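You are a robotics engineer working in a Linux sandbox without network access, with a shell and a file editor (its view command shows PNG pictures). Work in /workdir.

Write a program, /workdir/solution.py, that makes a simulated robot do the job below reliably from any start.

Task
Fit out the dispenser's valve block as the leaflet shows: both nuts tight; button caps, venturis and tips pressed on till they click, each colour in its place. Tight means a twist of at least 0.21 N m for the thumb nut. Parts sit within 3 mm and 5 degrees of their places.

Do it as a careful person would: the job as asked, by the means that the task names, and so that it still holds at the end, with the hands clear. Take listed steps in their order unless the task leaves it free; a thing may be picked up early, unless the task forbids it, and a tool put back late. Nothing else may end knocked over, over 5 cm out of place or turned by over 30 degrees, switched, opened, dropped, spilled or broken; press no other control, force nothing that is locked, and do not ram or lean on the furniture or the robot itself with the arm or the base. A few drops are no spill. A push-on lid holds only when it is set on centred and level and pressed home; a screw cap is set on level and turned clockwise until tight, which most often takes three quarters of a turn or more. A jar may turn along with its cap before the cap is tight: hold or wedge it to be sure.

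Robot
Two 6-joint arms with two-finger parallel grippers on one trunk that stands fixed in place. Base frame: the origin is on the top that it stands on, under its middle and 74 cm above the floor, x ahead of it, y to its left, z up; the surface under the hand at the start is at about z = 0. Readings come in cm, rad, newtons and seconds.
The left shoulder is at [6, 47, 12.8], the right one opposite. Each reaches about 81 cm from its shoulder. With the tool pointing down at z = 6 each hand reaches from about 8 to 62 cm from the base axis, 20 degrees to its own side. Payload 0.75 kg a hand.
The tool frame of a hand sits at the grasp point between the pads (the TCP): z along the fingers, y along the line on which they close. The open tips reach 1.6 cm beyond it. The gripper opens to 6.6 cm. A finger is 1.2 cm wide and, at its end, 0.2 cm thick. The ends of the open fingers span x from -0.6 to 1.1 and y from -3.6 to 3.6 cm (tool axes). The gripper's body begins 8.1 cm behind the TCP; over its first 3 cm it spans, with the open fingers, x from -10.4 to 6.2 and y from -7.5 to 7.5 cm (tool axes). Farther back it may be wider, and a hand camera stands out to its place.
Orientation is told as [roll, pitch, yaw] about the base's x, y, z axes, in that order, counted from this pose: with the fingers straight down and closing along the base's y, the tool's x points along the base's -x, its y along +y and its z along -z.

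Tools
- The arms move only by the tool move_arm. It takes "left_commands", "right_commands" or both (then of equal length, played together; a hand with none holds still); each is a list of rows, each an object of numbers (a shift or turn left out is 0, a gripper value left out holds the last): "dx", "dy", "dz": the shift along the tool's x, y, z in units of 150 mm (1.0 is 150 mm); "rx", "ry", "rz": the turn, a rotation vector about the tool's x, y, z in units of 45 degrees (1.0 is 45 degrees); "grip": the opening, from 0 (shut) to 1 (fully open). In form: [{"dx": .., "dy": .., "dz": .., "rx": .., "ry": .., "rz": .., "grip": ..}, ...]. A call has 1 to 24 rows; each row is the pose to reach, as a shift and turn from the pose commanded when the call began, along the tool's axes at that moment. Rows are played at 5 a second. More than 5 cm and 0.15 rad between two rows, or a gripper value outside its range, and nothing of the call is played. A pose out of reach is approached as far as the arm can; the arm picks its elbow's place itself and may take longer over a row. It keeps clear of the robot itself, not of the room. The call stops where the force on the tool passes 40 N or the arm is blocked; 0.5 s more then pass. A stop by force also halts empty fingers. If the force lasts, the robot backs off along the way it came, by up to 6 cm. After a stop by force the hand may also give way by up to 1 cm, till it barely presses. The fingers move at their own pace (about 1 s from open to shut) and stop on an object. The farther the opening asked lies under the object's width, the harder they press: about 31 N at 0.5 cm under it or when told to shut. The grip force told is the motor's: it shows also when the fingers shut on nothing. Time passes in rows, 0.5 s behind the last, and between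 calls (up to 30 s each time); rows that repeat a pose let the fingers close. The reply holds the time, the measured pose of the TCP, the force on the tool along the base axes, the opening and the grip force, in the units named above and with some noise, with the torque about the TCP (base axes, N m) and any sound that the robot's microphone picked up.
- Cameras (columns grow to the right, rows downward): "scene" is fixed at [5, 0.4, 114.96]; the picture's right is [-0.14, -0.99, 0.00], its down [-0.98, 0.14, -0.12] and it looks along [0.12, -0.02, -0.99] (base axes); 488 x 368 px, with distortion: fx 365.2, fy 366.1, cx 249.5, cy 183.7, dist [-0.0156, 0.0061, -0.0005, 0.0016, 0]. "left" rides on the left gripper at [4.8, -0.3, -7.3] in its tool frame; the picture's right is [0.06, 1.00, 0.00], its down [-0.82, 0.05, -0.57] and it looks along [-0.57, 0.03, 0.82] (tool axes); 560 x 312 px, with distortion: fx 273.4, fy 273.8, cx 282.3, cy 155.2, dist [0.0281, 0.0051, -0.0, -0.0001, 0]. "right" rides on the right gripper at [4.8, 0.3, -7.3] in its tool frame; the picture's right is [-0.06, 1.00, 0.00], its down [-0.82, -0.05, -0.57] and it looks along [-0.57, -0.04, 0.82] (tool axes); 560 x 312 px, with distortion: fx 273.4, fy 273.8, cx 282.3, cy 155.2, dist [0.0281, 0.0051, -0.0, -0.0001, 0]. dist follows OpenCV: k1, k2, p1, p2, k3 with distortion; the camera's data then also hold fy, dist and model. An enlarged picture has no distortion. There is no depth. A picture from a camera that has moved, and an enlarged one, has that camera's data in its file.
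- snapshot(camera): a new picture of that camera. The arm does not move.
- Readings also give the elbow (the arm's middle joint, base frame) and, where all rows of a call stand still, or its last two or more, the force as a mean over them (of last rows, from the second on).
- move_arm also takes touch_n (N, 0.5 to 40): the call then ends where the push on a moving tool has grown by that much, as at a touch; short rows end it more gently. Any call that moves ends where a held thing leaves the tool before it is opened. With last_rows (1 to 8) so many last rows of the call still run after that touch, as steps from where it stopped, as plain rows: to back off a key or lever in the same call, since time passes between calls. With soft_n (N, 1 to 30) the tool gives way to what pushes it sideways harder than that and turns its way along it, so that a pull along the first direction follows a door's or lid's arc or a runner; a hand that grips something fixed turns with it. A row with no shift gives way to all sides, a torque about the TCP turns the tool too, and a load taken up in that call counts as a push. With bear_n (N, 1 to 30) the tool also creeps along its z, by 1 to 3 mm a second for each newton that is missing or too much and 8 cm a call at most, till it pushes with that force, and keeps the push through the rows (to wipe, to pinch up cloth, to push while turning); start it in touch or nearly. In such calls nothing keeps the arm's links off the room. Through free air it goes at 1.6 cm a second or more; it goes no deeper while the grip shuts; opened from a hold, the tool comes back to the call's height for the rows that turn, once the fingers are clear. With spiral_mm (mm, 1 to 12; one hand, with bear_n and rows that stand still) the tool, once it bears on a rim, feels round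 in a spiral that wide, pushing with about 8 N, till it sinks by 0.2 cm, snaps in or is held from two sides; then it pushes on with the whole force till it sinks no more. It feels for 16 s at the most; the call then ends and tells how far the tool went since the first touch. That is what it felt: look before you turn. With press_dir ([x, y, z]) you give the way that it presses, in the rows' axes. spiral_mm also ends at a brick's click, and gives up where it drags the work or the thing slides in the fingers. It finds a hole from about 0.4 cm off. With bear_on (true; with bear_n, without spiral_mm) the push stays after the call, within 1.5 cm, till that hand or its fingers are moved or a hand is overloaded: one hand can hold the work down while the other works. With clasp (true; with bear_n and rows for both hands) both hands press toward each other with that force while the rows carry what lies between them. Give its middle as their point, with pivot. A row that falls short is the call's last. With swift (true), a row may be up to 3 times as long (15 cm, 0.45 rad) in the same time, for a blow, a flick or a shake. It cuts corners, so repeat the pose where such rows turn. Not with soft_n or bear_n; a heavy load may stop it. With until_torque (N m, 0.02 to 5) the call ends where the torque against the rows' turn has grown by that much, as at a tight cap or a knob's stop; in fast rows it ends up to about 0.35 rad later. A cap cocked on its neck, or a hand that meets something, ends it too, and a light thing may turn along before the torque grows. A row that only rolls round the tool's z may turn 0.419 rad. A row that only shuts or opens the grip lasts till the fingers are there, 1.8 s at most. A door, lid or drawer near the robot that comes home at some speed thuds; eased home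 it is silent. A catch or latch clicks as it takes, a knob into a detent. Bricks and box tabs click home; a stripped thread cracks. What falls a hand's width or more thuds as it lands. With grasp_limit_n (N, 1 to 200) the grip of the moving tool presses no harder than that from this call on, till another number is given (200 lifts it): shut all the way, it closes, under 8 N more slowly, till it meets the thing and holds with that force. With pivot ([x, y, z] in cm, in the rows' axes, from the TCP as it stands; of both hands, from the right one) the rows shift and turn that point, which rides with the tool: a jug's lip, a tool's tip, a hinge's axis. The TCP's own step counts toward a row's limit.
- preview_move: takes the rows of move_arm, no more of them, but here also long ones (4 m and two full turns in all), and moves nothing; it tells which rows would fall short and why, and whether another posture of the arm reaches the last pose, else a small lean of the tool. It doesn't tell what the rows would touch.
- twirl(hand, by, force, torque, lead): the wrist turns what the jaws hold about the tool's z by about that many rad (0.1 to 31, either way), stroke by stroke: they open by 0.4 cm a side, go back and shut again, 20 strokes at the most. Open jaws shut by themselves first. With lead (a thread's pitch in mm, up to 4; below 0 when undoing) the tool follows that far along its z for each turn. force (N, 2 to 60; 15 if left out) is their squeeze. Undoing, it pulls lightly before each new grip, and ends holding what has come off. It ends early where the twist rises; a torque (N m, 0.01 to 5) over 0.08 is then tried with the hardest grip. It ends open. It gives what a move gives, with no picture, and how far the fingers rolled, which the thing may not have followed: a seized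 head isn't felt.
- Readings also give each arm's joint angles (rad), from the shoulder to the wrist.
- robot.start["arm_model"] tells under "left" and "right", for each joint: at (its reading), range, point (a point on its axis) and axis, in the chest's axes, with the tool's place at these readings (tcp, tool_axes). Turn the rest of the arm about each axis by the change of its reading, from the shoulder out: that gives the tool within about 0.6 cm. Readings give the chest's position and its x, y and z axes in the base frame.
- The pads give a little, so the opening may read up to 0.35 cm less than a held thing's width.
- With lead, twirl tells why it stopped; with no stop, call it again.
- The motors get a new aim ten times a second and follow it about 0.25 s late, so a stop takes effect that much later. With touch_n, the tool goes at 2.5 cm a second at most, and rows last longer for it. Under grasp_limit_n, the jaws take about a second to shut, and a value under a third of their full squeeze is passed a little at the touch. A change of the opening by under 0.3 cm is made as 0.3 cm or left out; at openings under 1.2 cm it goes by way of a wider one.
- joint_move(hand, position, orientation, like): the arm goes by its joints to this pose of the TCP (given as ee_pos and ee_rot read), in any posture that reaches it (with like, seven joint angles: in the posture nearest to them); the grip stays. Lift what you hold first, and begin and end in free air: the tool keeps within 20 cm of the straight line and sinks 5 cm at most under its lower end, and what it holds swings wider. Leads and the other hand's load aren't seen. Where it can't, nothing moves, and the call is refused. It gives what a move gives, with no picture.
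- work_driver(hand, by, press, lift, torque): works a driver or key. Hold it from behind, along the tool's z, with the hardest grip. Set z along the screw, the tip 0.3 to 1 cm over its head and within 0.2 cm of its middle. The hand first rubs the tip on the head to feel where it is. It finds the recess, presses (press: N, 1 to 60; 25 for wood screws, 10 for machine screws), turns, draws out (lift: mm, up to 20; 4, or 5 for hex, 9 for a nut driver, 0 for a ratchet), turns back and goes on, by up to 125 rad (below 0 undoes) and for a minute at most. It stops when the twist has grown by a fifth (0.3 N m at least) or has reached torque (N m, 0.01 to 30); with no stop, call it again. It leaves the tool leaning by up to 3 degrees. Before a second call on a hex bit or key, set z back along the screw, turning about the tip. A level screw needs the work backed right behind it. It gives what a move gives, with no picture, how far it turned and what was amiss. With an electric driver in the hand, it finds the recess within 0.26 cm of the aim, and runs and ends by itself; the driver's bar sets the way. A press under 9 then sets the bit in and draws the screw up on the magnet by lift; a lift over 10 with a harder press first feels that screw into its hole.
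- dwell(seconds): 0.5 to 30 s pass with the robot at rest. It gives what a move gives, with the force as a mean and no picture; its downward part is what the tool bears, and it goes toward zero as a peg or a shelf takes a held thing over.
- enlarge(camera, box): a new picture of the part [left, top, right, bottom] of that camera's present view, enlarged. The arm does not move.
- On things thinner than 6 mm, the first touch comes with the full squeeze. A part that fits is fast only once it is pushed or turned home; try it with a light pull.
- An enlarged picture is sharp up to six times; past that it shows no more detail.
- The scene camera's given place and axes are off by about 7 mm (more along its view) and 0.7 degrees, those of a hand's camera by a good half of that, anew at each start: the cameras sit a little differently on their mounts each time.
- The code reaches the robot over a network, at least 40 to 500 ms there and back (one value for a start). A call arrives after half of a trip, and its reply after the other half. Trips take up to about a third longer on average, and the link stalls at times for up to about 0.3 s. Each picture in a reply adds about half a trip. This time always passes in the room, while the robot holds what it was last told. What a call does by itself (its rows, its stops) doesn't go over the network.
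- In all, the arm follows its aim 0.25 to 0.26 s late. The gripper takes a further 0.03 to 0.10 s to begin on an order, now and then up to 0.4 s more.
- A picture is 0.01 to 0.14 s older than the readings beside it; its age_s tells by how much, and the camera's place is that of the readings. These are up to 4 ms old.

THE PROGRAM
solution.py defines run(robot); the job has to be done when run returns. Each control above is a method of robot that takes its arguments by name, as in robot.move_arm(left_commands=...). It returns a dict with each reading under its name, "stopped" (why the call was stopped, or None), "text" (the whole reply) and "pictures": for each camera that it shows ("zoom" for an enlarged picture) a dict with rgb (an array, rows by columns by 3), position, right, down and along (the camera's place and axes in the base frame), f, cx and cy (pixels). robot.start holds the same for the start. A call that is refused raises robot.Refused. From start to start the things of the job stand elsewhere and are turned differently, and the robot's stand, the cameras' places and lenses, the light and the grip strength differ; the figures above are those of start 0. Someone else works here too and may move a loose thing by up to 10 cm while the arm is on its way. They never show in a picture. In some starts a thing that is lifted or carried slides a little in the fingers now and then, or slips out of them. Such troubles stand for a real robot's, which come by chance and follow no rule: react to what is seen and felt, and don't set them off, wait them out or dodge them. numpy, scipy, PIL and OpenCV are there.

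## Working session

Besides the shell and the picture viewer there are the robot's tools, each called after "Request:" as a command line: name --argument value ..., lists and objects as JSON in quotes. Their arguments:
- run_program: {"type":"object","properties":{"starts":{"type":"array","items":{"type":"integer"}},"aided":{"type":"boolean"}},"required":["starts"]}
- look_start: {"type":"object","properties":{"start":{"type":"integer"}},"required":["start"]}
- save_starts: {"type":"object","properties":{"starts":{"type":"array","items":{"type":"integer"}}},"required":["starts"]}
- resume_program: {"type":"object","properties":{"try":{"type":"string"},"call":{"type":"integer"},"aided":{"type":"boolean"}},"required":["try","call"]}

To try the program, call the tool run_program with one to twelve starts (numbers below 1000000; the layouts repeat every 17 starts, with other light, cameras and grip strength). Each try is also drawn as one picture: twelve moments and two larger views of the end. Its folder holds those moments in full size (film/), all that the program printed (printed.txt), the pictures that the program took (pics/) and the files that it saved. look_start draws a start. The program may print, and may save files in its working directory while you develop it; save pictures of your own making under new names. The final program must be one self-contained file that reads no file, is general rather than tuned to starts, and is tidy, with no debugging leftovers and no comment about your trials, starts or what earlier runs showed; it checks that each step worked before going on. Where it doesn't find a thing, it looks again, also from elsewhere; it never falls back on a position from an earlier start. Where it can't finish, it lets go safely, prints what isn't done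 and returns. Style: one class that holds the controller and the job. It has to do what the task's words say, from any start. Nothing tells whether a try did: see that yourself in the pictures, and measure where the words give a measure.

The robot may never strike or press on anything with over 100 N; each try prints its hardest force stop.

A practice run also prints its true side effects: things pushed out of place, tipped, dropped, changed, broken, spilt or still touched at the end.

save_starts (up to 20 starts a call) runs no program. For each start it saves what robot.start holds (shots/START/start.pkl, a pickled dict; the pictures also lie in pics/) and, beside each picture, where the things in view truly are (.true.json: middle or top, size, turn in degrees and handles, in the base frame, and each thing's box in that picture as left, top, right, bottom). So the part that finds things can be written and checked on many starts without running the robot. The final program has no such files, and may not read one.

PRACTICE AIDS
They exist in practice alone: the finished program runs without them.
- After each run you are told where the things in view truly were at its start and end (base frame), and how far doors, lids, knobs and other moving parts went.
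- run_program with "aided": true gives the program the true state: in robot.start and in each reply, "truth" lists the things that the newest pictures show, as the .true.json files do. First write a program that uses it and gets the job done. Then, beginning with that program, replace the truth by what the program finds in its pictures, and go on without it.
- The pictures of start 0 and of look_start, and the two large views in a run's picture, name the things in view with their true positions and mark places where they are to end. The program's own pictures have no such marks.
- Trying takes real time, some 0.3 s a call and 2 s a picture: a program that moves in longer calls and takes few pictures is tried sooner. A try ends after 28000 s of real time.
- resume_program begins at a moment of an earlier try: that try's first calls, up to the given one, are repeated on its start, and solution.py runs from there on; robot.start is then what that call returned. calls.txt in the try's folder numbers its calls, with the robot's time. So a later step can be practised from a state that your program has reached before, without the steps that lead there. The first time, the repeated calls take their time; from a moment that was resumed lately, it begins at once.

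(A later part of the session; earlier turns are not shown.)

```bash
cd /workdir && cat dev/parts/00_head.py dev/parts/10_geom.py
```

```text
"""Fits out the dispenser's valve block: strainers, plate, nuts, caps, venturis, tips.

Lengths are in cm, angles in rad, poses are 4 x 4 matrices in the base frame.  A round
part's frame has its origin in the middle of the end that goes down and z along its axis.
"""
import itertools
from types import SimpleNamespace

import cv2
import numpy as np
from scipy.optimize import least_squares
from scipy.spatial.transform import Rotation

# The arms.
SIDE = {'left': 1.0, 'right': -1.0}
OTHER = {'left': 'right', 'right': 'left'}
SHOULDER = {hand: np.array([6.0, 47.0 * side, 12.8]) for hand, side in SIDE.items()}
UPPER_ARM, ELBOW_SET, FOREARM, HAND = np.hypot(6, 30), np.arctan2(6, 30), 30.0, 19.97
JOINT_LOW = np.array([-1.29, -1.0, 0.42, -2.9, 0.4, -2.95])
JOINT_HIGH = np.array([1.29, 1.17, 2.75, 2.9, 2.12, 2.95])
FINGERS_DOWN = np.diag([-1.0, 1.0, -1.0])
OPEN = 6.6
PAD_X = 0.33
SAG = np.array([0, 2.6, 2.06, 12, 7.5, 0]) * 1e-3
GIVE = np.array([4, 3.0, 3.0, 12, 7.5, 15]) * 1e-3
FRICTION = np.array([2.5, 0, 5, 2, 2.5, 3.5]) * 1e-3
LOAD_FRICTION = np.array([0, 1.9, 0, 0, 0, 0]) * 1e-3
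PICTURE = (560, 312)

# The valve block: origin on its top under the middle of the stems, x to the rear.
COLUMNS = (9.9, 3.3, -3.3, -9.9)
BLOCK_HEIGHT = 4.0
BLOCK_BODY = ((-8.57, -16.42, -BLOCK_HEIGHT), (4.89, 16.42, 0.0))
SOCKETS = {'tip': (-6.93, 0.78, 0.42, 1.11), 'venturi': (-3.63, 1.225, 0.83, 1.6),
           'strainer': (2.685, 1.28, 0.93, 1.58)}
STEM = [(0.835, 0), (0.835, 1.63), (0.56, 1.63), (0.56, 3.92), (0.4, 3.92), (0.4, 4.55), (0.28, 4.75)]
STUDS = ((1.3, 14.62), (1.3, -14.62))
STUD = [(0.9, 0), (0.9, 2.88), (0.32, 2.88), (0.32, 5.08)]
BLOCK_LUGS = (((-3.2, -19, -BLOCK_HEIGHT), (-0.5, 19, -2.4)), ((1.1, 0, -3.0), (3.1, 18.6, -0.8)))
# The plate (origin in the middle of its underside), the rests under it, and the boards.
PLATE_BODY = ((-2.7, -16.2, 0), (2.7, 16.2, 0.8))
PLATE_HOLES = [(-1.3, y, 0.7) for y in COLUMNS] + [(0, y, 0.405) for _, y in STUDS]
REST_HEIGHT = 1.4
RESTS = [((-4.1, y - 0.7, -REST_HEIGHT), (4.1, y + 0.7, 0)) for y in (-6.45, 6.45)]
BOARD_BODY = ((-7.5, -10, 0), (7.5, 10, 1.8))
# The leaflet (origin in the middle of its lower edge), and the leaning box that holds its easel.
LEAFLET_WIDTH, LEAFLET_LEAN = 21, 0.53
EASEL = ((-0.2, -21.4, 0), (16.5, 21.4, 34))
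# How far the bench runs behind the block and to its sides.
BENCH = (42, 61.5)

# The round parts: outline (radius, z), further circles (radius, z), and the colours they show.
PROFILES = {
    'strainer': [(0.76, 0), (0.9, 0.18), (0.9, 1.5), (1.15, 1.5), (1.15, 2.7)],
    'nut': [(1.3, 0), (1.3, 1.5)],
    'cap': [(1.3, 0), (1.3, 1.52), (1.15, 1.75)],
    'venturi': [(0.64, 0), (0.79, 0.18), (0.79, 1.5), (1.14, 1.5), (1.14, 3.5), (0.58, 4.38), (0.58, 4.8),
                (0.71, 4.8), (0.53, 5.6)],
    'tip': [(0.28, 0), (0.4, 0.14), (0.4, 1.0), (0.75, 1.0), (0.75, 2.6), (0.44, 3.0)]}
CIRCLES = {'strainer': [(0.635, 2.7)], 'nut': [(0.6, 1.5), (0.33, 1.5)], 'cap': [(0.41, 0)],
           'venturi': [(0.8, z) for z in (0.44, 0.62, 0.89, 1.07)], 'tip': []}
# Where a part is held: the z on its axis, and the tool's z at which that point lies.
HOLDS = {'strainer': (2.15, 1.15), 'nut': (0.75, 1.05), 'cap': (0.88, 1.0), 'venturi': (2.5, 0.95),
         'tip': (1.8, 1.25)}
SHANKS = {'strainer': 1.5, 'venturi': 1.5, 'tip': 1.0}
# How much wider than a part the fingers open (freely, in a tight place), and the cost of putting it down.
SLACKS, DETOUR = (1.3, 0.7), 1.5
# Circles of another colour, and how likely each kind is to stand, to lie and to stand on its head.
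MARKS = {'nut': [(0.48, 0), (0.48, 1.5)], 'venturi': [(0.82, 0.55), (0.82, 0.95)]}
STANCES = {'strainer': (1, 0.85, 0.85), 'nut': (1, 0.85, 0), 'cap': (1, 0.94, 0.98),
           'venturi': (0.85, 1, 0), 'tip': (0, 1, 0.8)}
# What goes where, from left to right.
COLOURS = {'strainer': ['pale'] * 4, 'nut': ['black'] * 2, 'cap': ['blue', 'green', 'red', 'yellow'],
           'venturi': ['black'] * 4, 'tip': ['orange', 'purple', 'teal', 'pink']}
# Hue (degrees), its spread, and the range of saturation, once the block looks grey.
HUES = {'blue': (221, 16, 0.48, 1), 'green': (135, 24, 0.33, 1), 'red': (5, 11, 0.55, 1),
        'yellow': (46, 11, 0.68, 1), 'orange': (24, 10, 0.7, 1), 'purple': (276, 28, 0.33, 1),
        'teal': (178, 15, 0.42, 1), 'pink': (336, 20, 0.2, 0.65)}


def pose(place=(0, 0, 0), turn=(0, 0, 0)):
    """Poses from places and rotation vectors (either may be a stack)."""
    place, turn = np.broadcast_arrays(np.asarray(place, float), np.asarray(turn, float))
    out = np.zeros(place.shape[:-1] + (4, 4))
    turns = Rotation.from_rotvec(np.array(turn).reshape(-1, 3)).as_matrix()
    out[..., :3, :3] = turns.reshape(place.shape + (3,))
    out[..., :3, 3] = place
    out[..., 3, 3] = 1
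    return out


def spin(axis, angle):
    """Poses that turn about the x (0), y (1) or z (2) axis."""
    angle = np.asarray(angle, float)
    out = np.zeros(angle.shape + (4, 4)) + np.eye(4)
    i, j = (axis + 1) % 3, (axis + 2) % 3
    out[..., i, i] = out[..., j, j] = np.cos(angle)
    out[..., j, i] = np.sin(angle)
    out[..., i, j] = -np.sin(angle)
    return out


def inverse(frame):
    return np.linalg.inv(frame)


def twist(frame):
    """A pose as six numbers: its place and its rotation vector."""
    turn = Rotation.from_matrix(frame[..., :3, :3]).as_rotvec()
    return np.concatenate([frame[..., :3, 3], turn], -1)


def apply(frame, points):
    return np.asarray(points) @ np.swapaxes(frame[..., :3, :3], -1, -2) + frame[..., None, :3, 3]


def lifted(frame, height):
    return pose((0, 0, height)) @ frame


def norm(vectors):
    return np.linalg.norm(vectors, axis=-1)


def links(hand, joints):
    """The frames of the six joints and of the tool."""
    q, mirror = np.moveaxis(np.asarray(joints), -1, 0), -SIDE[hand]
    steps = (pose(SHOULDER[hand]) @ spin(2, mirror * q[0]), spin(1, q[1] + ELBOW_SET),
             pose((0, 0, UPPER_ARM)) @ spin(1, q[2] - ELBOW_SET),
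             pose((0, 0, FOREARM)) @ spin(2, mirror * q[3]), spin(1, q[4]),
             spin(2, mirror * q[5]), pose((0, 0, HAND)))
    return list(itertools.accumulate(steps, np.matmul))


def forward(hand, joints):
    return links(hand, joints)[-1]


def backward(hand, tool):
    """Joint angles for tool poses, elbow up and wrist bent down; a far pose stretches the arm."""
    mirror = -SIDE[hand]
    wrist = tool[..., :3, 3] - HAND * tool[..., :3, 2] - SHOULDER[hand]
    waist = np.arctan2(wrist[..., 1], wrist[..., 0])
    cosine = (norm(wrist) ** 2 - UPPER_ARM ** 2 - FOREARM ** 2) / (2 * UPPER_ARM * FOREARM)
    bend = np.arccos(np.clip(cosine, -1, 1))
    lean = (np.arctan2(norm(wrist[..., :2]), wrist[..., 2])
            - np.arctan2(FOREARM * np.sin(bend), UPPER_ARM + FOREARM * np.cos(bend)))
    rest = spin(1, -lean - bend) @ spin(2, -waist) @ tool
    return np.stack([mirror * waist, lean - ELBOW_SET, bend + ELBOW_SET,
                     mirror * np.arctan2(rest[..., 1, 2], rest[..., 0, 2]),
                     np.arccos(np.clip(rest[..., 2, 2], -1, 1)),
                     mirror * np.arctan2(rest[..., 2, 1], -rest[..., 2, 0])], -1)


def torques(hand, joints, point, force, reach=6):
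    """Joint torques (N m) of a force (N) at a point that the first `reach` joints carry."""
    frames, out = links(hand, joints), np.zeros(np.shape(joints))
    for k in range(reach):
        axis = frames[k][..., :3, 1] if k in (1, 2, 4) else -SIDE[hand] * frames[k][..., :3, 2]
        out[..., k] = (axis * np.cross(point - frames[k][..., :3, 3], force)).sum(-1) / 100
    return out


def weight(hand, joints):
    """Joint torques of the arm's own weight."""
    frames = links(hand, joints)
    masses = ((1, (0, 0, 15), 7.8), (2, (0, 0, 15), 6.9), (5, (-1, 0, 9), 8.8))
    return sum(torques(hand, joints, (frames[k] @ pose(at))[..., :3, 3], (0, 0, -load), k + 1)
               for k, at, load in masses)


def solid(frame, half, rounding=0.0):
    """An obstacle: a box about a frame, its upright edges rounded (fully: a cylinder)."""
    return SimpleNamespace(frame=frame, half=np.array(half, float), rounding=rounding,
                           extent=np.abs(frame[:3, :3]) @ half)


def crate(frame, corners):
    low, high = np.array(corners, float)
    return solid(frame @ pose((low + high) / 2), (high - low) / 2)


def drums(frame, profile):
    """Cylinders that enclose a turned profile."""
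    walls = []
    for (r0, z0), (r1, z1) in zip(profile, profile[1:]):
        if walls and z1 > z0 and abs(walls[-1][0] - max(r0, r1)) < 0.17:
            walls[-1] = max(walls[-1][0], r0, r1), walls[-1][1], z1
        elif z1 > z0:
            walls.append((max(r0, r1), z0, z1))
    return [solid(frame @ pose((0, 0, (z0 + z1) / 2)), (r, r, (z1 - z0) / 2), r) for r, z0, z1 in walls]


def gaps(points, solids, most=3.0):
    """The distance from each point to the nearest of the solids, up to `most`."""
    flat = np.ascontiguousarray(np.reshape(points, (-1, 3)).T)
    out, low, high = np.full(flat.shape[1], most), flat.min(1, initial=np.inf), flat.max(1, initial=-np.inf)
    for body in solids:
        centre, extent = body.frame[:3, 3], body.extent + most
        if (centre + extent < low).any() or (centre - extent > high).any():
            continue
        near = np.flatnonzero(flat[2] < centre[2] + extent[2])
        for k in (1, 0):
            near = near[np.abs(flat[k, near] - centre[k]) < extent[k]]
        x, y, top = np.abs(body.frame[:3, :3].T @ (flat[:, near] - centre[:, None])) - body.half[:, None]
        x, y = x + body.rounding, y + body.rounding
        side = np.hypot(np.maximum(x, 0), np.maximum(y, 0)) + np.minimum(np.maximum(x, y), 0) - body.rounding
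        gap = np.hypot(np.maximum(side, 0), np.maximum(top, 0)) + np.minimum(np.maximum(side, top), 0)
        out[near] = np.minimum(out[near], gap)
    return out.reshape(np.shape(points)[:-1])


def finger(width, side, depths):
    """Points round a finger's cross sections at these tool z."""
    stations, points = (-4.8, -4.0, 1.63), []
    for z in depths:
        back, front, inner, outer = (np.interp(z, stations, row) for row in (
            (-2.6, -1.7, -0.14), (2.6, 2.0, 0.83), (0.4, 0.38, 0.0), (2.6, 2.35, 0.15)))
        across = np.linspace(back, front, 3 + int((front - back) / 1.6))
        points += [(x, side * (width / 2 + y), z) for x in across for y in (inner, outer)]
        points += [(x, side * (width / 2 + (inner + outer) / 2), z) for x in (back, front) if outer > 1]
    return np.array(points)


def hand_points(width):
    """Points on the hand in the tool frame, and the extra room that each of them needs."""
    depths = np.linspace(1.63, -4.8, 10)
    body = [(x, y, -6.2) for x in (-2.2, 0, 2.2) for y in np.linspace(-7.5, 7.5, 11)]
    rim = ((3.8, -6.4), (5.3, -6.7), (6.2, -7.7), (6.2, -10), (-4, -8.1), (-5.2, -8.1), (-6.4, -8.1),
           (-7.7, -8.3), (-9, -9.6), (-10.4, -11), (-9, -14), (4, -14), (-4, -19), (4, -19), (0, -24))
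    body += [(x, y, z) for x, z in rim for y in (-2.3, 0, 2.3)]
    points = np.vstack([finger(width, 1, depths), finger(width, -1, depths), body])
    return points, np.interp(points[:, 2], (-7, -2, 1.63), (0.5, 0.1, 0))


def shape(lathes=(), boxes=(), rings=(), lines=()):
    """Something to be seen: turned profiles (x, y, [(radius, z), ...]), boxes (low, high),
    further circles (x, y, radius, z) and further lines (start, end)."""
    rings, walls, lines = list(rings), [], list(lines)
    for x, y, profile in lathes:
        run = np.diff([(0, profile[0][1]), *profile, (0, profile[-1][1])], axis=0)
        bends = np.abs(np.diff(np.arctan2(run[:, 1], run[:, 0])))
        rings += [(x, y, *step) for step, bend in zip(profile, bends) if bend > 0.83]
        walls += [(x, y, *a, *b) for a, b in zip(profile, profile[1:]) if b[1] > a[1]]
    for low, high in boxes:
        corners = list(itertools.product(*zip(low, high)))
        lines += [(a, b) for a, b in itertools.combinations(corners, 2)
                  if np.count_nonzero(np.subtract(a, b)) == 1]
    return SimpleNamespace(rings=np.reshape(rings, (-1, 4)), walls=np.reshape(walls, (-1, 6)),
                           lines=np.array(lines, float), boxes=np.array(boxes, float))


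def outline(form, eye, step):
    """Points and directions of the edges and outlines of a shape, as seen from the eye."""
    lines = list(form.lines)
    for x, y, r0, z0, r1, z1 in form.walls:
        view = eye - (x, y, z0)
        cosine = (r0 + (r1 - r0) / (z1 - z0) * view[2]) / max(norm(view[:2]), 1e-6)
        for sign in (1, -1) if abs(cosine) < 0.97 else ():
            angle = np.arctan2(view[1], view[0]) + sign * np.arccos(cosine)
            lines.append(np.array([(x + r * np.cos(angle), y + r * np.sin(angle), z)
                                   for r, z in ((r0, z0), (r1, z1))]))
    points, ways = [], []
    for a, b in lines:
        count = int(np.clip(norm(b - a) / step, 1, 50))
        points.append(a + (np.arange(count)[:, None] + 0.5) / count * (b - a))
        ways.append(np.tile((b - a) / norm(b - a), (count, 1)))
    for x, y, r, z in form.rings:
        angle = np.linspace(0, 2 * np.pi, max(int(2 * np.pi * r / step), 8), endpoint=False)
        points.append(np.stack([x + r * np.cos(angle), y + r * np.sin(angle), z + 0 * angle], 1))
        ways.append(np.stack([-np.sin(angle), np.cos(angle), 0 * angle], 1))
    return np.vstack(points), np.vstack(ways)


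def hidden(form, points, eye, skin=0.03):
    """Which points the shape hides from the eye (all in the shape's frame)."""
    ray = eye - points
    ray[np.abs(ray) < 1e-9] = 1e-9
    x, y, r0, z0, r1, z1 = form.walls.T[:, :, None]
    ends = (z0 + skin / 3 - points[:, 2]) / ray[:, 2], (z1 - skin / 3 - points[:, 2]) / ray[:, 2]
    near, far = np.maximum(np.minimum(*ends), 0), np.minimum(np.maximum(*ends), 1)
    slope = (r1 - r0) / (z1 - z0)
    radius, growth = r0 - skin + slope * (points[:, 2] - z0), slope * ray[:, 2]
    dx, dy = points[:, 0] - x, points[:, 1] - y
    a = ray[:, 0] ** 2 + ray[:, 1] ** 2 - growth ** 2
    b = dx * ray[:, 0] + dy * ray[:, 1] - radius * growth
    c = dx ** 2 + dy ** 2 - radius ** 2
    nearest = np.clip(-b / np.where(np.abs(a) < 1e-9, 1e-9, a), near, far)
    depth = np.minimum.reduce([(a * t + 2 * b) * t + c for t in (near, far, nearest)])
    out = ((near < far) & (depth < 0)).any(0)
    for low, high in form.boxes:
        ends = (low + skin - points) / ray, (high - skin - points) / ray
        out |= np.maximum(np.minimum(*ends).max(1), 0) < np.minimum(np.maximum(*ends).min(1), 1)
    return out


def project(shot, points):
    """Pixels of points of the base frame."""
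    local = apply(inverse(shot.camera), points)
    return local[:, :2] / np.maximum(local[:, 2:], 0.5) * shot.f + shot.centre


def cell_of(pixels):
    """Columns and rows of the picture for these pixels."""
    return np.clip(np.round(pixels), 0, np.subtract(PICTURE, 1)).astype(int).T


def on_level(shot, pixels, height):
    """Where the rays through these pixels meet a level plane."""
    flat = (np.asarray(pixels, float) - shot.centre) / shot.f
    rays = np.concatenate([flat, np.ones_like(flat[..., :1])], -1) @ shot.camera[:3, :3].T
    eye = shot.camera[:3, 3]
    return eye + rays * (height - eye[2]) / np.minimum(rays[..., 2:], -0.05)


def hulls(shot, form, frame):
    """The outlines in the picture of each wall of a turned shape."""
    angle = np.linspace(0, 2 * np.pi, 20, endpoint=False)
    x, y, r0, z0, r1, z1 = form.walls.T[:, :, None]
    rims = np.concatenate([np.stack([x + r * np.cos(angle), y + r * np.sin(angle), z + 0 * angle], -1)
                           for r, z in ((r0, z0), (r1, z1))], 1)
    return project(shot, apply(frame, rims.reshape(-1, 3))).reshape(len(rims), -1, 2)


def fill(mask, groups, value=1):
    """Paint the convex hull of each group of pixels."""
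    for pixels in groups:
        if len(pixels) > 2:
            corners = cv2.convexHull(np.clip(pixels * 16, -1e6, 1e6).round().astype(np.int32))
            cv2.fillConvexPoly(mask, corners, value, shift=4)
    return mask


def disc(radius):
    return cv2.getStructuringElement(cv2.MORPH_ELLIPSE, (2 * max(int(radius), 1) + 1,) * 2)


def middle(kind, frame):
    return frame[..., :3, 3] + frame[..., :3, 2] * LENGTH[kind] / 2


def resting(kind, place, tilt, heading=0.0):
    """A part that stands (tilt 0), lies (a right angle) or stands on its head at a place on a surface."""
    height = RADIUS[kind] if abs(np.cos(tilt)) < 0.5 else LENGTH[kind] / 2
    return lifted(pose(place), height) @ spin(2, heading) @ spin(1, tilt) @ pose((0, 0, -LENGTH[kind] / 2))


def surface(body):
    """Points all over an obstacle."""
    angle = np.arange(12) * np.pi / 6 + np.pi / 12
    way = np.c_[np.cos(angle), np.sin(angle)]
    rim = np.sign(way) * (body.half[:2] - body.rounding) + way * body.rounding
    rim = np.linspace(rim, np.roll(rim, 1, 0), 12).reshape(-1, 2)
    return apply(body.frame, np.vstack([np.c_[rim, np.full(len(rim), z)]
                                        for z in np.linspace(-1, 1, 9) * body.half[2]]))


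PARK = {hand: pose((27, 46 * side, 22), (0, np.pi, 0)) for hand, side in SIDE.items()}
BLOCK_POSTS = ([(x, y, [(r, 0), (r, top)]) for x, r, _, top in SOCKETS.values() for y in COLUMNS]
               + [(0, y, STEM) for y in COLUMNS] + [(x, y, STUD) for x, y in STUDS])
BLOCK = shape(BLOCK_POSTS, [BLOCK_BODY],
              [(x, y, bore, top) for x, _, bore, top in SOCKETS.values() for y in COLUMNS])
PLATE = shape(boxes=[PLATE_BODY], rings=[(*hole, PLATE_BODY[1][2]) for hole in PLATE_HOLES])
BOARD = shape(boxes=[BOARD_BODY])
LEAFLET = shape(lines=[((0, -LEAFLET_WIDTH, 0), (0, LEAFLET_WIDTH, 0))]
                + [((0, y, 0), (8 * np.tan(LEAFLET_LEAN), y, 8)) for y in (-LEAFLET_WIDTH, LEAFLET_WIDTH)])
ROBOT = [solid(pose(), (5.5, 5.5, 60), 5.5)] + [
    solid(pose((*place[:2], 0)), (r, r, top), r) for place in SHOULDER.values() for r, top in ((10.6, 1.2), (7, 12))]
FORMS = {kind: shape([(0, 0, profile)], rings=[(0, 0, *ring) for ring in CIRCLES[kind]])
         for kind, profile in PROFILES.items()}
FACES = {**FORMS, 'strainer': shape([(0, 0, PROFILES['strainer'][3:])])}
RADIUS = {kind: max(r for r, _ in profile) for kind, profile in PROFILES.items()}
LENGTH = {kind: profile[-1][1] for kind, profile in PROFILES.items()}


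def grips(kind):
    """Tool poses in a part's frame: across its axis at every angle, and end to end."""
    height, depth = HOLDS[kind]
    angles = np.radians(np.arange(-180, 180, 7.5))
    places = np.outer(height + 0.15 * np.cos(angles), (0, 0, 1))
    pads = pose((-PAD_X, 0, -depth))
    across = pose(places) @ spin(1, np.pi + angles) @ pads
    along = pose((0, 0, LENGTH[kind] / 2)) @ spin(0, np.array([1, -1]) * np.pi / 2) @ pads
    return np.concatenate([across, along]), np.r_[np.full(len(across), 2 * RADIUS[kind]), [LENGTH[kind]] * 2]


class Part:
    """A round part, as far as it is known."""

    def __init__(self, kind, colour):
        self.kind, self.colour, self.frame, self.merit, self.loose = kind, colour, None, 0.0, True

    @property
    def middle(self):
        return middle(self.kind, self.frame)

    @property
    def lying(self):
        return abs(self.frame[2, 2]) < 0.7

    def solids(self):
        return drums(self.frame, PROFILES[self.kind])

    def points(self):
        """Points on it, in its own frame."""
        return np.array([(r * np.cos(angle), r * np.sin(angle), z) for r, z in PROFILES[self.kind]
                         for angle in np.arange(8) * np.pi / 4])


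class Plate:
    """The retaining plate."""
    kind = 'plate'

    def __init__(self, frame):
        self.frame = frame

    def solids(self):
        return [crate(self.frame, PLATE_BODY)]

    @staticmethod
    def points():
        (x0, y0, z0), (x1, y1, _) = PLATE_BODY
        return np.array([(x, y, z0) for x in np.linspace(x0, x1, 4) for y in np.linspace(y0, y1, 25)])
```

```bash
cd /workdir && cat dev/parts/20_motion.py dev/dbg.py solution.py
```

```text
class Fitter:
    """The controller and the job."""

    def __init__(self, robot):
        self.robot = robot
        self.reply = robot.start
        self.offset = {hand: np.zeros(6) for hand in SIDE}
        self.given = {hand: self.given_mount(hand) for hand in SIDE}
        self.mount = dict(self.given)
        self.lens = {hand: {'f': picture['f'], 'centre': (picture['cx'], picture['cy'])}
                     for hand, picture in robot.start['pictures'].items()}
        self.aim = {hand: None for hand in SIDE}
        self.bias = {hand: np.zeros(6) for hand in SIDE}
        self.held = {hand: None for hand in SIDE}
        self.sightings, self.greys = [], {hand: [] for hand in SIDE}
        self.block = self.plate = self.rests = self.leaflet = None
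        self.boards, self.parts = [], []

    # ---------------------------------------------------------------- readings

    def call(self, name, **arguments):
        self.reply = {**self.reply, **getattr(self.robot, name)(**arguments)}
        return self.reply

    def read_pose(self, hand):
        frame = pose(self.reply[hand + '_ee_pos'])
        turn = Rotation.from_euler('xyz', self.reply[hand + '_ee_rot'])
        frame[:3, :3] = turn.as_matrix() @ FINGERS_DOWN
        return frame

    def given_mount(self, hand):
        picture = self.reply['pictures'][hand]
        axes = np.transpose([picture[axis] for axis in ('right', 'down', 'along')])
        camera = pose(picture['position'], Rotation.from_matrix(axes).as_rotvec())
        return inverse(self.read_pose(hand)) @ camera

    def joints(self, hand):
        """The true joint angles."""
        return backward(hand, self.read_pose(hand)) + self.offset[hand]

    def tool(self, hand):
        """The true pose of the tool."""
        return forward(hand, self.joints(hand))

    def width(self, hand):
        return self.reply[hand + '_width']

    # ---------------------------------------------------------------- room to move

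    def scenery(self):
        """What stands on the bench, other than the boards and the loose parts."""
        out = list(ROBOT)
        if self.block is not None:
            out += [crate(self.block, corners) for corners in (BLOCK_BODY, *BLOCK_LUGS)]
            for x, y, profile in BLOCK_POSTS:
                out += drums(self.block @ pose((x, y, 0)), profile)
        if self.leaflet is not None:
            out += [crate(self.leaflet @ spin(1, LEAFLET_LEAN), EASEL)]
        if self.rests is not None:
            out += [crate(self.rests, corners) for corners in RESTS]
        if self.plate is not None and self.plate.frame is not None:
            out += self.plate.solids()
        return out + [body for part in self.parts if not part.loose for body in part.solids()]

    def obstacles(self, without=None):
        """Everything that a hand may not touch; until the bench is known, a wide berth."""
        out = self.scenery() + [crate(frame, BOARD_BODY) for frame in self.boards]
        out += [body for part in self.parts if part.loose and part is not without for body in part.solids()]
        if self.block is not None:
            wall = BENCH[0] if self.leaflet is not None else 26
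            out += [crate(self.block, ((wall, -90, -5), (wall + 30, 90, 90)))]
        if not self.parts:
            out += [crate(pose(), ((-10, -70, 0), (70, 70, 6)))]
        return out

    @staticmethod
    def room(tools, width, solids, load=np.zeros((0, 3)), most=3.0):
        """For each tool pose, the least gap between the hand with its load and anything else."""
        points, extra = hand_points(width)
        points, extra = apply(tools, np.vstack([points, load])), np.r_[extra, np.zeros(len(load))]
        return np.minimum((np.minimum(gaps(points, solids, most + 0.5), points[..., 2]) - extra).min(-1), most)

    def strain(self, hand, tools):
        """How awkward each tool pose is for the arm: infinite where it can't be taken."""
        joints = backward(hand, tools)
        spare = np.minimum(joints - JOINT_LOW, JOINT_HIGH - joints)
        cost = 4 * (np.maximum(0.25 - spare, 0) ** 2).sum(-1)
        near = np.minimum.reduce([norm((tools @ pose(at))[..., :2, 3] - SHOULDER[hand][:2]) - least
                                  for at, least in (((0, 0, 0), 11), ((-9, 0, -11), 15), ((5, 0, -8), 15),
                                                    ((0, 0, -20), 20))])
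        return np.where((spare.min(-1) > 0) & (near > 0), cost + 0.05 * np.maximum(3 - near, 0) ** 2, np.inf)

    # ---------------------------------------------------------------- moving

    def anchor(self, hand):
        """Command the arm to where it is, so that its commanded pose is known."""
        joints = self.joints(hand) - self.offset[hand]
        joints = joints - SAG * weight(hand, joints)
        aim = forward(hand, joints)
        turn = Rotation.from_matrix(aim[:3, :3] @ FINGERS_DOWN).as_euler('xyz')
        self.call('joint_move', hand=hand, position=aim[:3, 3].tolist(), orientation=turn.tolist(),
                  like=np.insert(joints, 2, 0).tolist())
        self.aim[hand] = aim

    def play(self, hand, commands, opening=None, **options):
        """Send joint commands as rows; False if the arm was stopped."""
        aims = forward(hand, commands)
        for first in range(0, len(aims), 24):
            batch = aims[first:first + 24]
            steps = twist(inverse(self.aim[hand]) @ batch) / ([15] * 3 + [np.pi / 4] * 3)
            rows = [dict(zip(('dx', 'dy', 'dz', 'rx', 'ry', 'rz'), step)) for step in steps.tolist()]
            if opening is not None:
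                rows[0]['grip'] = min(opening / OPEN, 1.0)
            self.call('move_arm', **{hand + '_commands': rows}, **options)
            self.aim[hand] = batch[-1]
            if self.reply['stopped'] or 'short' in self.reply['text']:
                self.aim[hand] = None
                return False
        return True

    def grip(self, hand, opening):
        self.call('move_arm', **{hand + '_commands': [{'grip': min(opening / OPEN, 1.0)}]})

    def follow(self, hand, path, exact=True, opening=None):
        """Run through true joint angles, one set a row, leading the joints by their sag and
        friction; at the end the lead for the friction is taken back, so that they don't creep."""
        if self.aim[hand] is None:
            self.anchor(hand)
        path = np.array(path)
        load = weight(hand, path)
        rest = path - self.offset[hand] - SAG * load + self.bias[hand]
        way = np.diff(path, axis=0, prepend=[self.joints(hand)])
        for k in range(1, len(way)):
            way[k] = np.where(np.abs(way[k]) < 5e-4, way[k] + way[k - 1], way[k])
        lead = rest + np.clip(way / 1e-3, -1, 1) * (FRICTION + LOAD_FRICTION * np.abs(load))
        return self.play(hand, np.vstack([lead] + [lead[-1]] * 2 * exact + [rest[-1]]), opening)

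    def timed(self, hand, corners, pace=1.0):
        """Rows along straight lines between joint angles, easing in and out."""
        fine = np.vstack([np.linspace(a, b, 25)[:-1] for a, b in zip(corners, corners[1:])]
                         + [corners[-1]])
        tools = forward(hand, fine)
        steps = twist(inverse(tools[:-1]) @ tools[1:])
        need = np.maximum(norm(steps[:, :3]) / 3.4, norm(steps[:, 3:]) / 0.115) / pace
        done = np.r_[0, np.cumsum(need + 1e-9)]
        count = int(np.ceil(done[-1] + 1))
        speed = np.minimum(np.minimum(np.arange(count), np.arange(count)[::-1]) + 0.5, 1)
        marks = np.cumsum(speed) / speed.sum() * done[-1]
        return np.stack([np.interp(marks, done, column) for column in fine.T], 1)

    def line(self, hand, start, end):
        """Joint angles along the straight way between two tool poses."""
        step = twist(inverse(start) @ end) * np.linspace(0, 1, 5)[:, None]
        return list(backward(hand, start @ pose(step[:, :3], step[:, 3:])))

    def glide(self, hand, tool, pace=0.3, exact=True):
        """Go straight to a tool pose near by."""
        return self.follow(hand, self.timed(hand, self.line(hand, self.tool(hand), tool), pace), exact)

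    def nudge(self, hand, tool, point, within=0.04):
        """Correct the arm till a point of the tool is where this tool pose has it."""
        goal = backward(hand, tool)
        for _ in range(6):
            miss = (apply(self.tool(hand), [point]) - apply(tool, [point]))[0]
            self.say('nudge', miss, (goal - self.joints(hand)) * 1e3, self.bias[hand] * 1e3)
            if norm(miss * (1, 1, 0.4)) < within:
                return True
            self.bias[hand] += 0.5 * np.clip(goal - self.joints(hand), -0.004, 0.004)
            self.follow(hand, [goal])
        return False

    def raised(self, hand, joints, height):
        """The same tool pose, lifted till its lowest point is that high, as far as the arm can."""
        tool = forward(hand, joints)
        lowest = apply(tool, np.vstack([self.carried(hand), hand_points(OPEN)[0]]))[:, 2].min()
        tool = lifted(tool, max(height - lowest, 0))
        for _ in range(30):
            out = backward(hand, tool)
            if out[2] > min(joints[2], 0.6) - 1e-6:
                break
            inward = (SHOULDER[hand] - tool[:3, 3] + HAND * tool[:3, 2]) * (1, 1, 0)
            tool = pose(0.3 * inward / norm(inward)) @ tool
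        return np.clip(out, np.minimum(JOINT_LOW, joints), np.maximum(JOINT_HIGH, joints))

    def carried(self, hand):
        """Points on what the hand holds, in the tool frame."""
        part = self.held[hand]
        return np.zeros((0, 3)) if part is None else apply(part.in_hand, part.points())

    def route(self, hand, goal, width):
        """The lowest of a few ways up, across and down that keeps clear of everything."""
        start, solids, best = self.joints(hand), self.obstacles(), (-np.inf, None)
        load = self.carried(hand)
        for height in (0, 5, 8, 11, 13, 16, 20, 25):
            corners = [start, self.raised(hand, start, height), self.raised(hand, goal, height), goal]
            room = [self.room(forward(hand, np.linspace(a, b, count)), width, solids, load)
                    for a, b, count in zip(corners, corners[1:], (6, 50, 6))]
            close = norm(corners[1] - corners[2]) < 0.15
            wanted = min(room[0][0], room[2][-1], 2.0) - 0.1 if close else 2.0
            spare = min(room[1].min() - wanted, room[0].min() - min(room[0][0], 2.0) + 0.3,
                        room[2].min() - min(room[2][-1], 2.0) + 0.3)
            if spare > best[0]:
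                best = spare, corners
            if spare >= 0:
                break
        return best[1]

    def travel(self, hand, tool, exact=False, opening=None):
        """Go to a tool pose through free air."""
        if self.aim[hand] is None:
            self.anchor(hand)
        corners = self.route(hand, backward(hand, tool), max(self.width(hand), opening or 0))
        return self.follow(hand, self.timed(hand, corners), exact, opening)

    def vantage(self, hand, point, distance, slant=0.0, bearing=None, lengthwise=None):
        """A tool pose from which the camera sees the point between the fingertips, looking down
        at about that slant; if asked, along a bearing, or with a direction upright in the picture."""
        lean, heading, roll = (grid.ravel() for grid in np.meshgrid(
            np.radians(np.arange(0, 51, 10)), np.radians(np.arange(0, 360, 30)),
            np.radians(np.arange(0, 360, 15))))
        tools = spin(2, heading) @ spin(1, np.pi + lean) @ spin(2, roll)
        rays = (tools @ self.mount[hand])[:, :3, :3] @ (0, -0.1, 0.995)
        tools[:, :3, 3] = point - distance * rays - (tools @ self.mount[hand])[:, :3, 3]
        cost = (self.strain(hand, tools) + 6 * (np.arccos(-rays[:, 2].clip(-1, 1)) - slant) ** 2
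                + 0.1 * norm(backward(hand, tools) - self.joints(hand)))
        if bearing is not None:
            cost += 3 * norm(rays[:, :2] - np.sin(slant) * np.array([np.cos(bearing), np.sin(bearing)]))
        if lengthwise is not None:
            cost += 8 * (tools[:, :3, 1] @ lengthwise) ** 2
        order, solids = np.argsort(cost)[:np.isfinite(cost).sum()], self.obstacles()
        for first in range(0, len(order), 100):
            batch = tools[order[first:first + 100]]
            clear = self.room(batch, OPEN, solids, self.carried(hand)) > 2.2
            if clear.any():
                return batch[clear][0]
        return None

import sys,pickle,time,copy
sys.path.insert(0,'/workdir/dev')
from sol import *
np.set_printoptions(linewidth=200,suppress=True,precision=2)
def slim(sh):
    return SimpleNamespace(**{k:v for k,v in vars(sh).items() if k in ('hand','rgb','f','width','centre','reading','truth','time','tag','tool','camera','call')})
class D(Fitter):
    def __init__(s,robot,state=None):
        s.log=[]; s.shots=[]; s.tag=''; s.t0=time.time(); s.calls=0; s.out=open('log.txt','w')
        if state is None: Fitter.__init__(s,robot)
        else:
            Fitter.__init__(s,SimpleNamespace(start=pickle.load(open('/workdir/shots/0/start.pkl','rb'))))
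            s.__dict__.update(pickle.load(open(state,'rb'))); s.robot=robot; s.reply={**s.reply,**robot.start}
    def say(s,*a): print(f"[{s.calls} {s.reply['time']:.0f}]",*a,file=s.out,flush=True)
    def call(s,name,**k):
        s.calls+=1
        r=Fitter.call(s,name,**k)
        if name not in('enlarge','preview_move'):
            s.log.append(dict(call=s.calls,name=name,tag=s.tag,args={a:b for a,b in k.items() if 'commands' not in a},reply={a:b for a,b in r.items() if a not in('pictures','truth','arm_model')}))
            if r.get('stopped') or any(w in r['text'] for w in('short','sound','heard','click','thud')): s.say('TEXT',name,r.get('stopped'),' / '.join(l for l in r['text'].splitlines() if not l.startswith(('left_','right_','chest','time')))[:400])
        return r
    def checkpoint(s,name):
        pickle.dump({k:v for k,v in vars(s).items() if k not in('robot','log','shots','t0','out')},open(name+'.pkl','wb'))
        s.say('checkpoint',name,'real',round(time.time()-s.t0))
    def play(s,hand,c,*a,**k):
        q0=s.joints(hand)-s.offset[hand]
        ok=Fitter.play(s,hand,c,*a,**k); s.log[-1].update(hand=hand,commands=np.array(c),q0=q0,q=s.joints(hand)-s.offset[hand])
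        return ok
    def shoot(s,hand,*a,**k):
        sh=Fitter.shoot(s,hand,*a,**k); sh.truth=s.reply.get('truth'); sh.time=s.reply['time']; sh.tag=s.tag; sh.call=s.calls
        s.shots.append(slim(sh)); return sh
    def dump(s,name='D.pkl'):
        pickle.dump(SimpleNamespace(**{k:v for k,v in vars(s).items() if k not in('robot','out')}),open(name,'wb'))
import sys
sys.path.insert(0,'/workdir/dev')
from dbg import *
DEG=np.array([1,1,1,57.3,57.3,57.3])
class X(D):
    def take(s,m,p):
        h=m.hand; s.make_way(h); s.tag='hover '+p.kind
        s.travel(h,lifted(m.take,2.5),True,m.opening)
        shots=[s.shoot(h),s.zoom(h,p.middle)]; F=[q for q in s.spot(shots[0],p.middle,2.5) if q.kind==p.kind]
        f=s.settle(shots,p,p.frame); d=f.frame@inverse(p.frame)
        s.say('look',p.kind,[(round(q.merit,2),q.frame[:3,2]) for q in F],round(f.score,2),middle(p.kind,f.frame)-p.middle,twist(d)[3:]*57)
        T=d@m.take; p.frame=f.frame; s.tag='take '+p.kind
        s.glide(h,T); s.nudge(h,T,(PAD_X,0,1),0.1); s.zoom(h,p.middle)
        s.grip(h,0); s.say('gripped',s.width(h),s.reply[h+'_gripper_force'],s.reply[h+'_contact_force'])
        p.in_hand=inverse(s.tool(h))@p.frame; s.held[h]=p; s.parts.remove(p); s.glide(h,lifted(T,2.5),0.6,False)
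    def look(s,h):
        p=s.held[h]; old=p.in_hand; shots=[s.shoot(h),s.zoom(h,middle(p.kind,s.tool(h)@p.in_hand),1.6)]
        f=s.in_hand(h,shots); s.say('in hand',round(f.score,2),f.count,middle(p.kind,p.in_hand)-middle(p.kind,old),twist(p.in_hand@inverse(old))[3:]*57,'w',s.width(h)); return shots
    def put(s,m,p):
        h=m.hand; s.tag='put '+p.kind; s.travel(h,lifted(m.put,1.5),True); s.look(h)
        T=s.aligned(m.put,p.in_hand,m.goal); s.glide(h,lifted(T,0.2)); s.glide(h,lifted(T,-0.03)); s.say('down',twist(s.tool(h)@p.in_hand)[:3]-m.goal[:3,3],s.reply[h+'_contact_force'])
        s.look(h); s.grip(h,m.span+1.0); s.zoom(h,middle(p.kind,m.goal)); s.held[h]=None; p.frame=m.goal; s.parts.append(p); s.glide(h,lifted(T,3.5),0.4); s.zoom(h,p.middle)
    def insert(s,m,p,i,forces):
        h=m.hand; depth={'cap':0.85,**SHANKS}[p.kind]; s.tag='insert '+p.kind
        s.travel(h,lifted(m.put,depth+0.6),True); shots=s.look(h); b=s.block_here(shots[0]); d=b.frame@inverse(s.block); goal=d@m.goal
        s.say('block',round(b.score,2),b.count,goal[:3,3]-m.goal[:3,3],twist(d)[3:]*57)
        T=s.aligned(m.put,p.in_hand,goal); s.glide(h,lifted(T,depth+0.2)); s.nudge(h,lifted(T,depth+0.2),p.in_hand[:3,3])
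        shots=s.look(h); b=s.block_here(shots[0]); s.say('block again',(b.frame@inverse(s.block)@m.goal)[:3,3]-goal[:3,3])
        def tell(w): s.say(w,(s.tool(h)@p.in_hand)[:3,3]-goal[:3,3],(s.tool(h)@p.in_hand)[:2,2]*57,s.reply[h+'_contact_force'],s.width(h))
        for z in np.arange(depth-0.3,-0.3,-0.5):
            s.glide(h,lifted(T,max(z,0)),0.12); tell(f'z {z:.1f}')
        base=s.log[-1]['commands'][-1]; tq=torques(h,s.joints(h),goal[:3,3],(0,0,-1.0))
        for F in forces:
            s.play(h,[base+F*tq*GIVE]*3); tell(f'F {F}')
            if 'click' in s.reply['text']: break
        s.look(h); s.play(h,[base]*2); tell('relaxed'); s.grip(h,m.span+0.8); s.held[h]=None; p.frame=m.goal; p.loose=False; s.parts.append(p)
        s.glide(h,lifted(T,3),0.4); sh=s.zoom(h,p.middle); f=s.fit([sh],FORMS[p.kind],goal,(.1,.1,.5,.05,.05,.05),others=[(BLOCK,b.frame)]); s.say('seated',f.frame[:3,3]-goal[:3,3],round(f.score,2))
    def do(s,kind,col,near,i,forces=(8,16,24,32,40)):
        p=min([p for p in s.parts if p.loose and p.kind==kind and p.colour==col],key=lambda p:norm(p.middle[:2]-near)); seat=s.seat(kind,i)
        for n in range(4):
            m=s.plan(p,seat); s.say('PLAN',kind,m.hand,round(m.cost,1),np.degrees(np.arccos([-m.take[2,2],-m.put[2,2]])),m.goal[:3,3],m.goal[:3,2])
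            s.take(m,p)
            if s.width(m.hand)<0.5: s.held[m.hand]=None; return
            if m.goal is seat: return s.insert(m,p,i,forces)
            s.put(m,p)
def run(robot):
    s=X(robot,'/workdir/runs/015_start15/survey.pkl')
    try:
        s.aim={h:None for h in SIDE}
        s.do('strainer','pale',(41,48),0,(5,))
        s.do('cap','red',(40,-32),2)
        s.do('tip','teal',(47,-22),2)
        s.do('venturi','black',(51,33),1)
    finally: s.dump()
```

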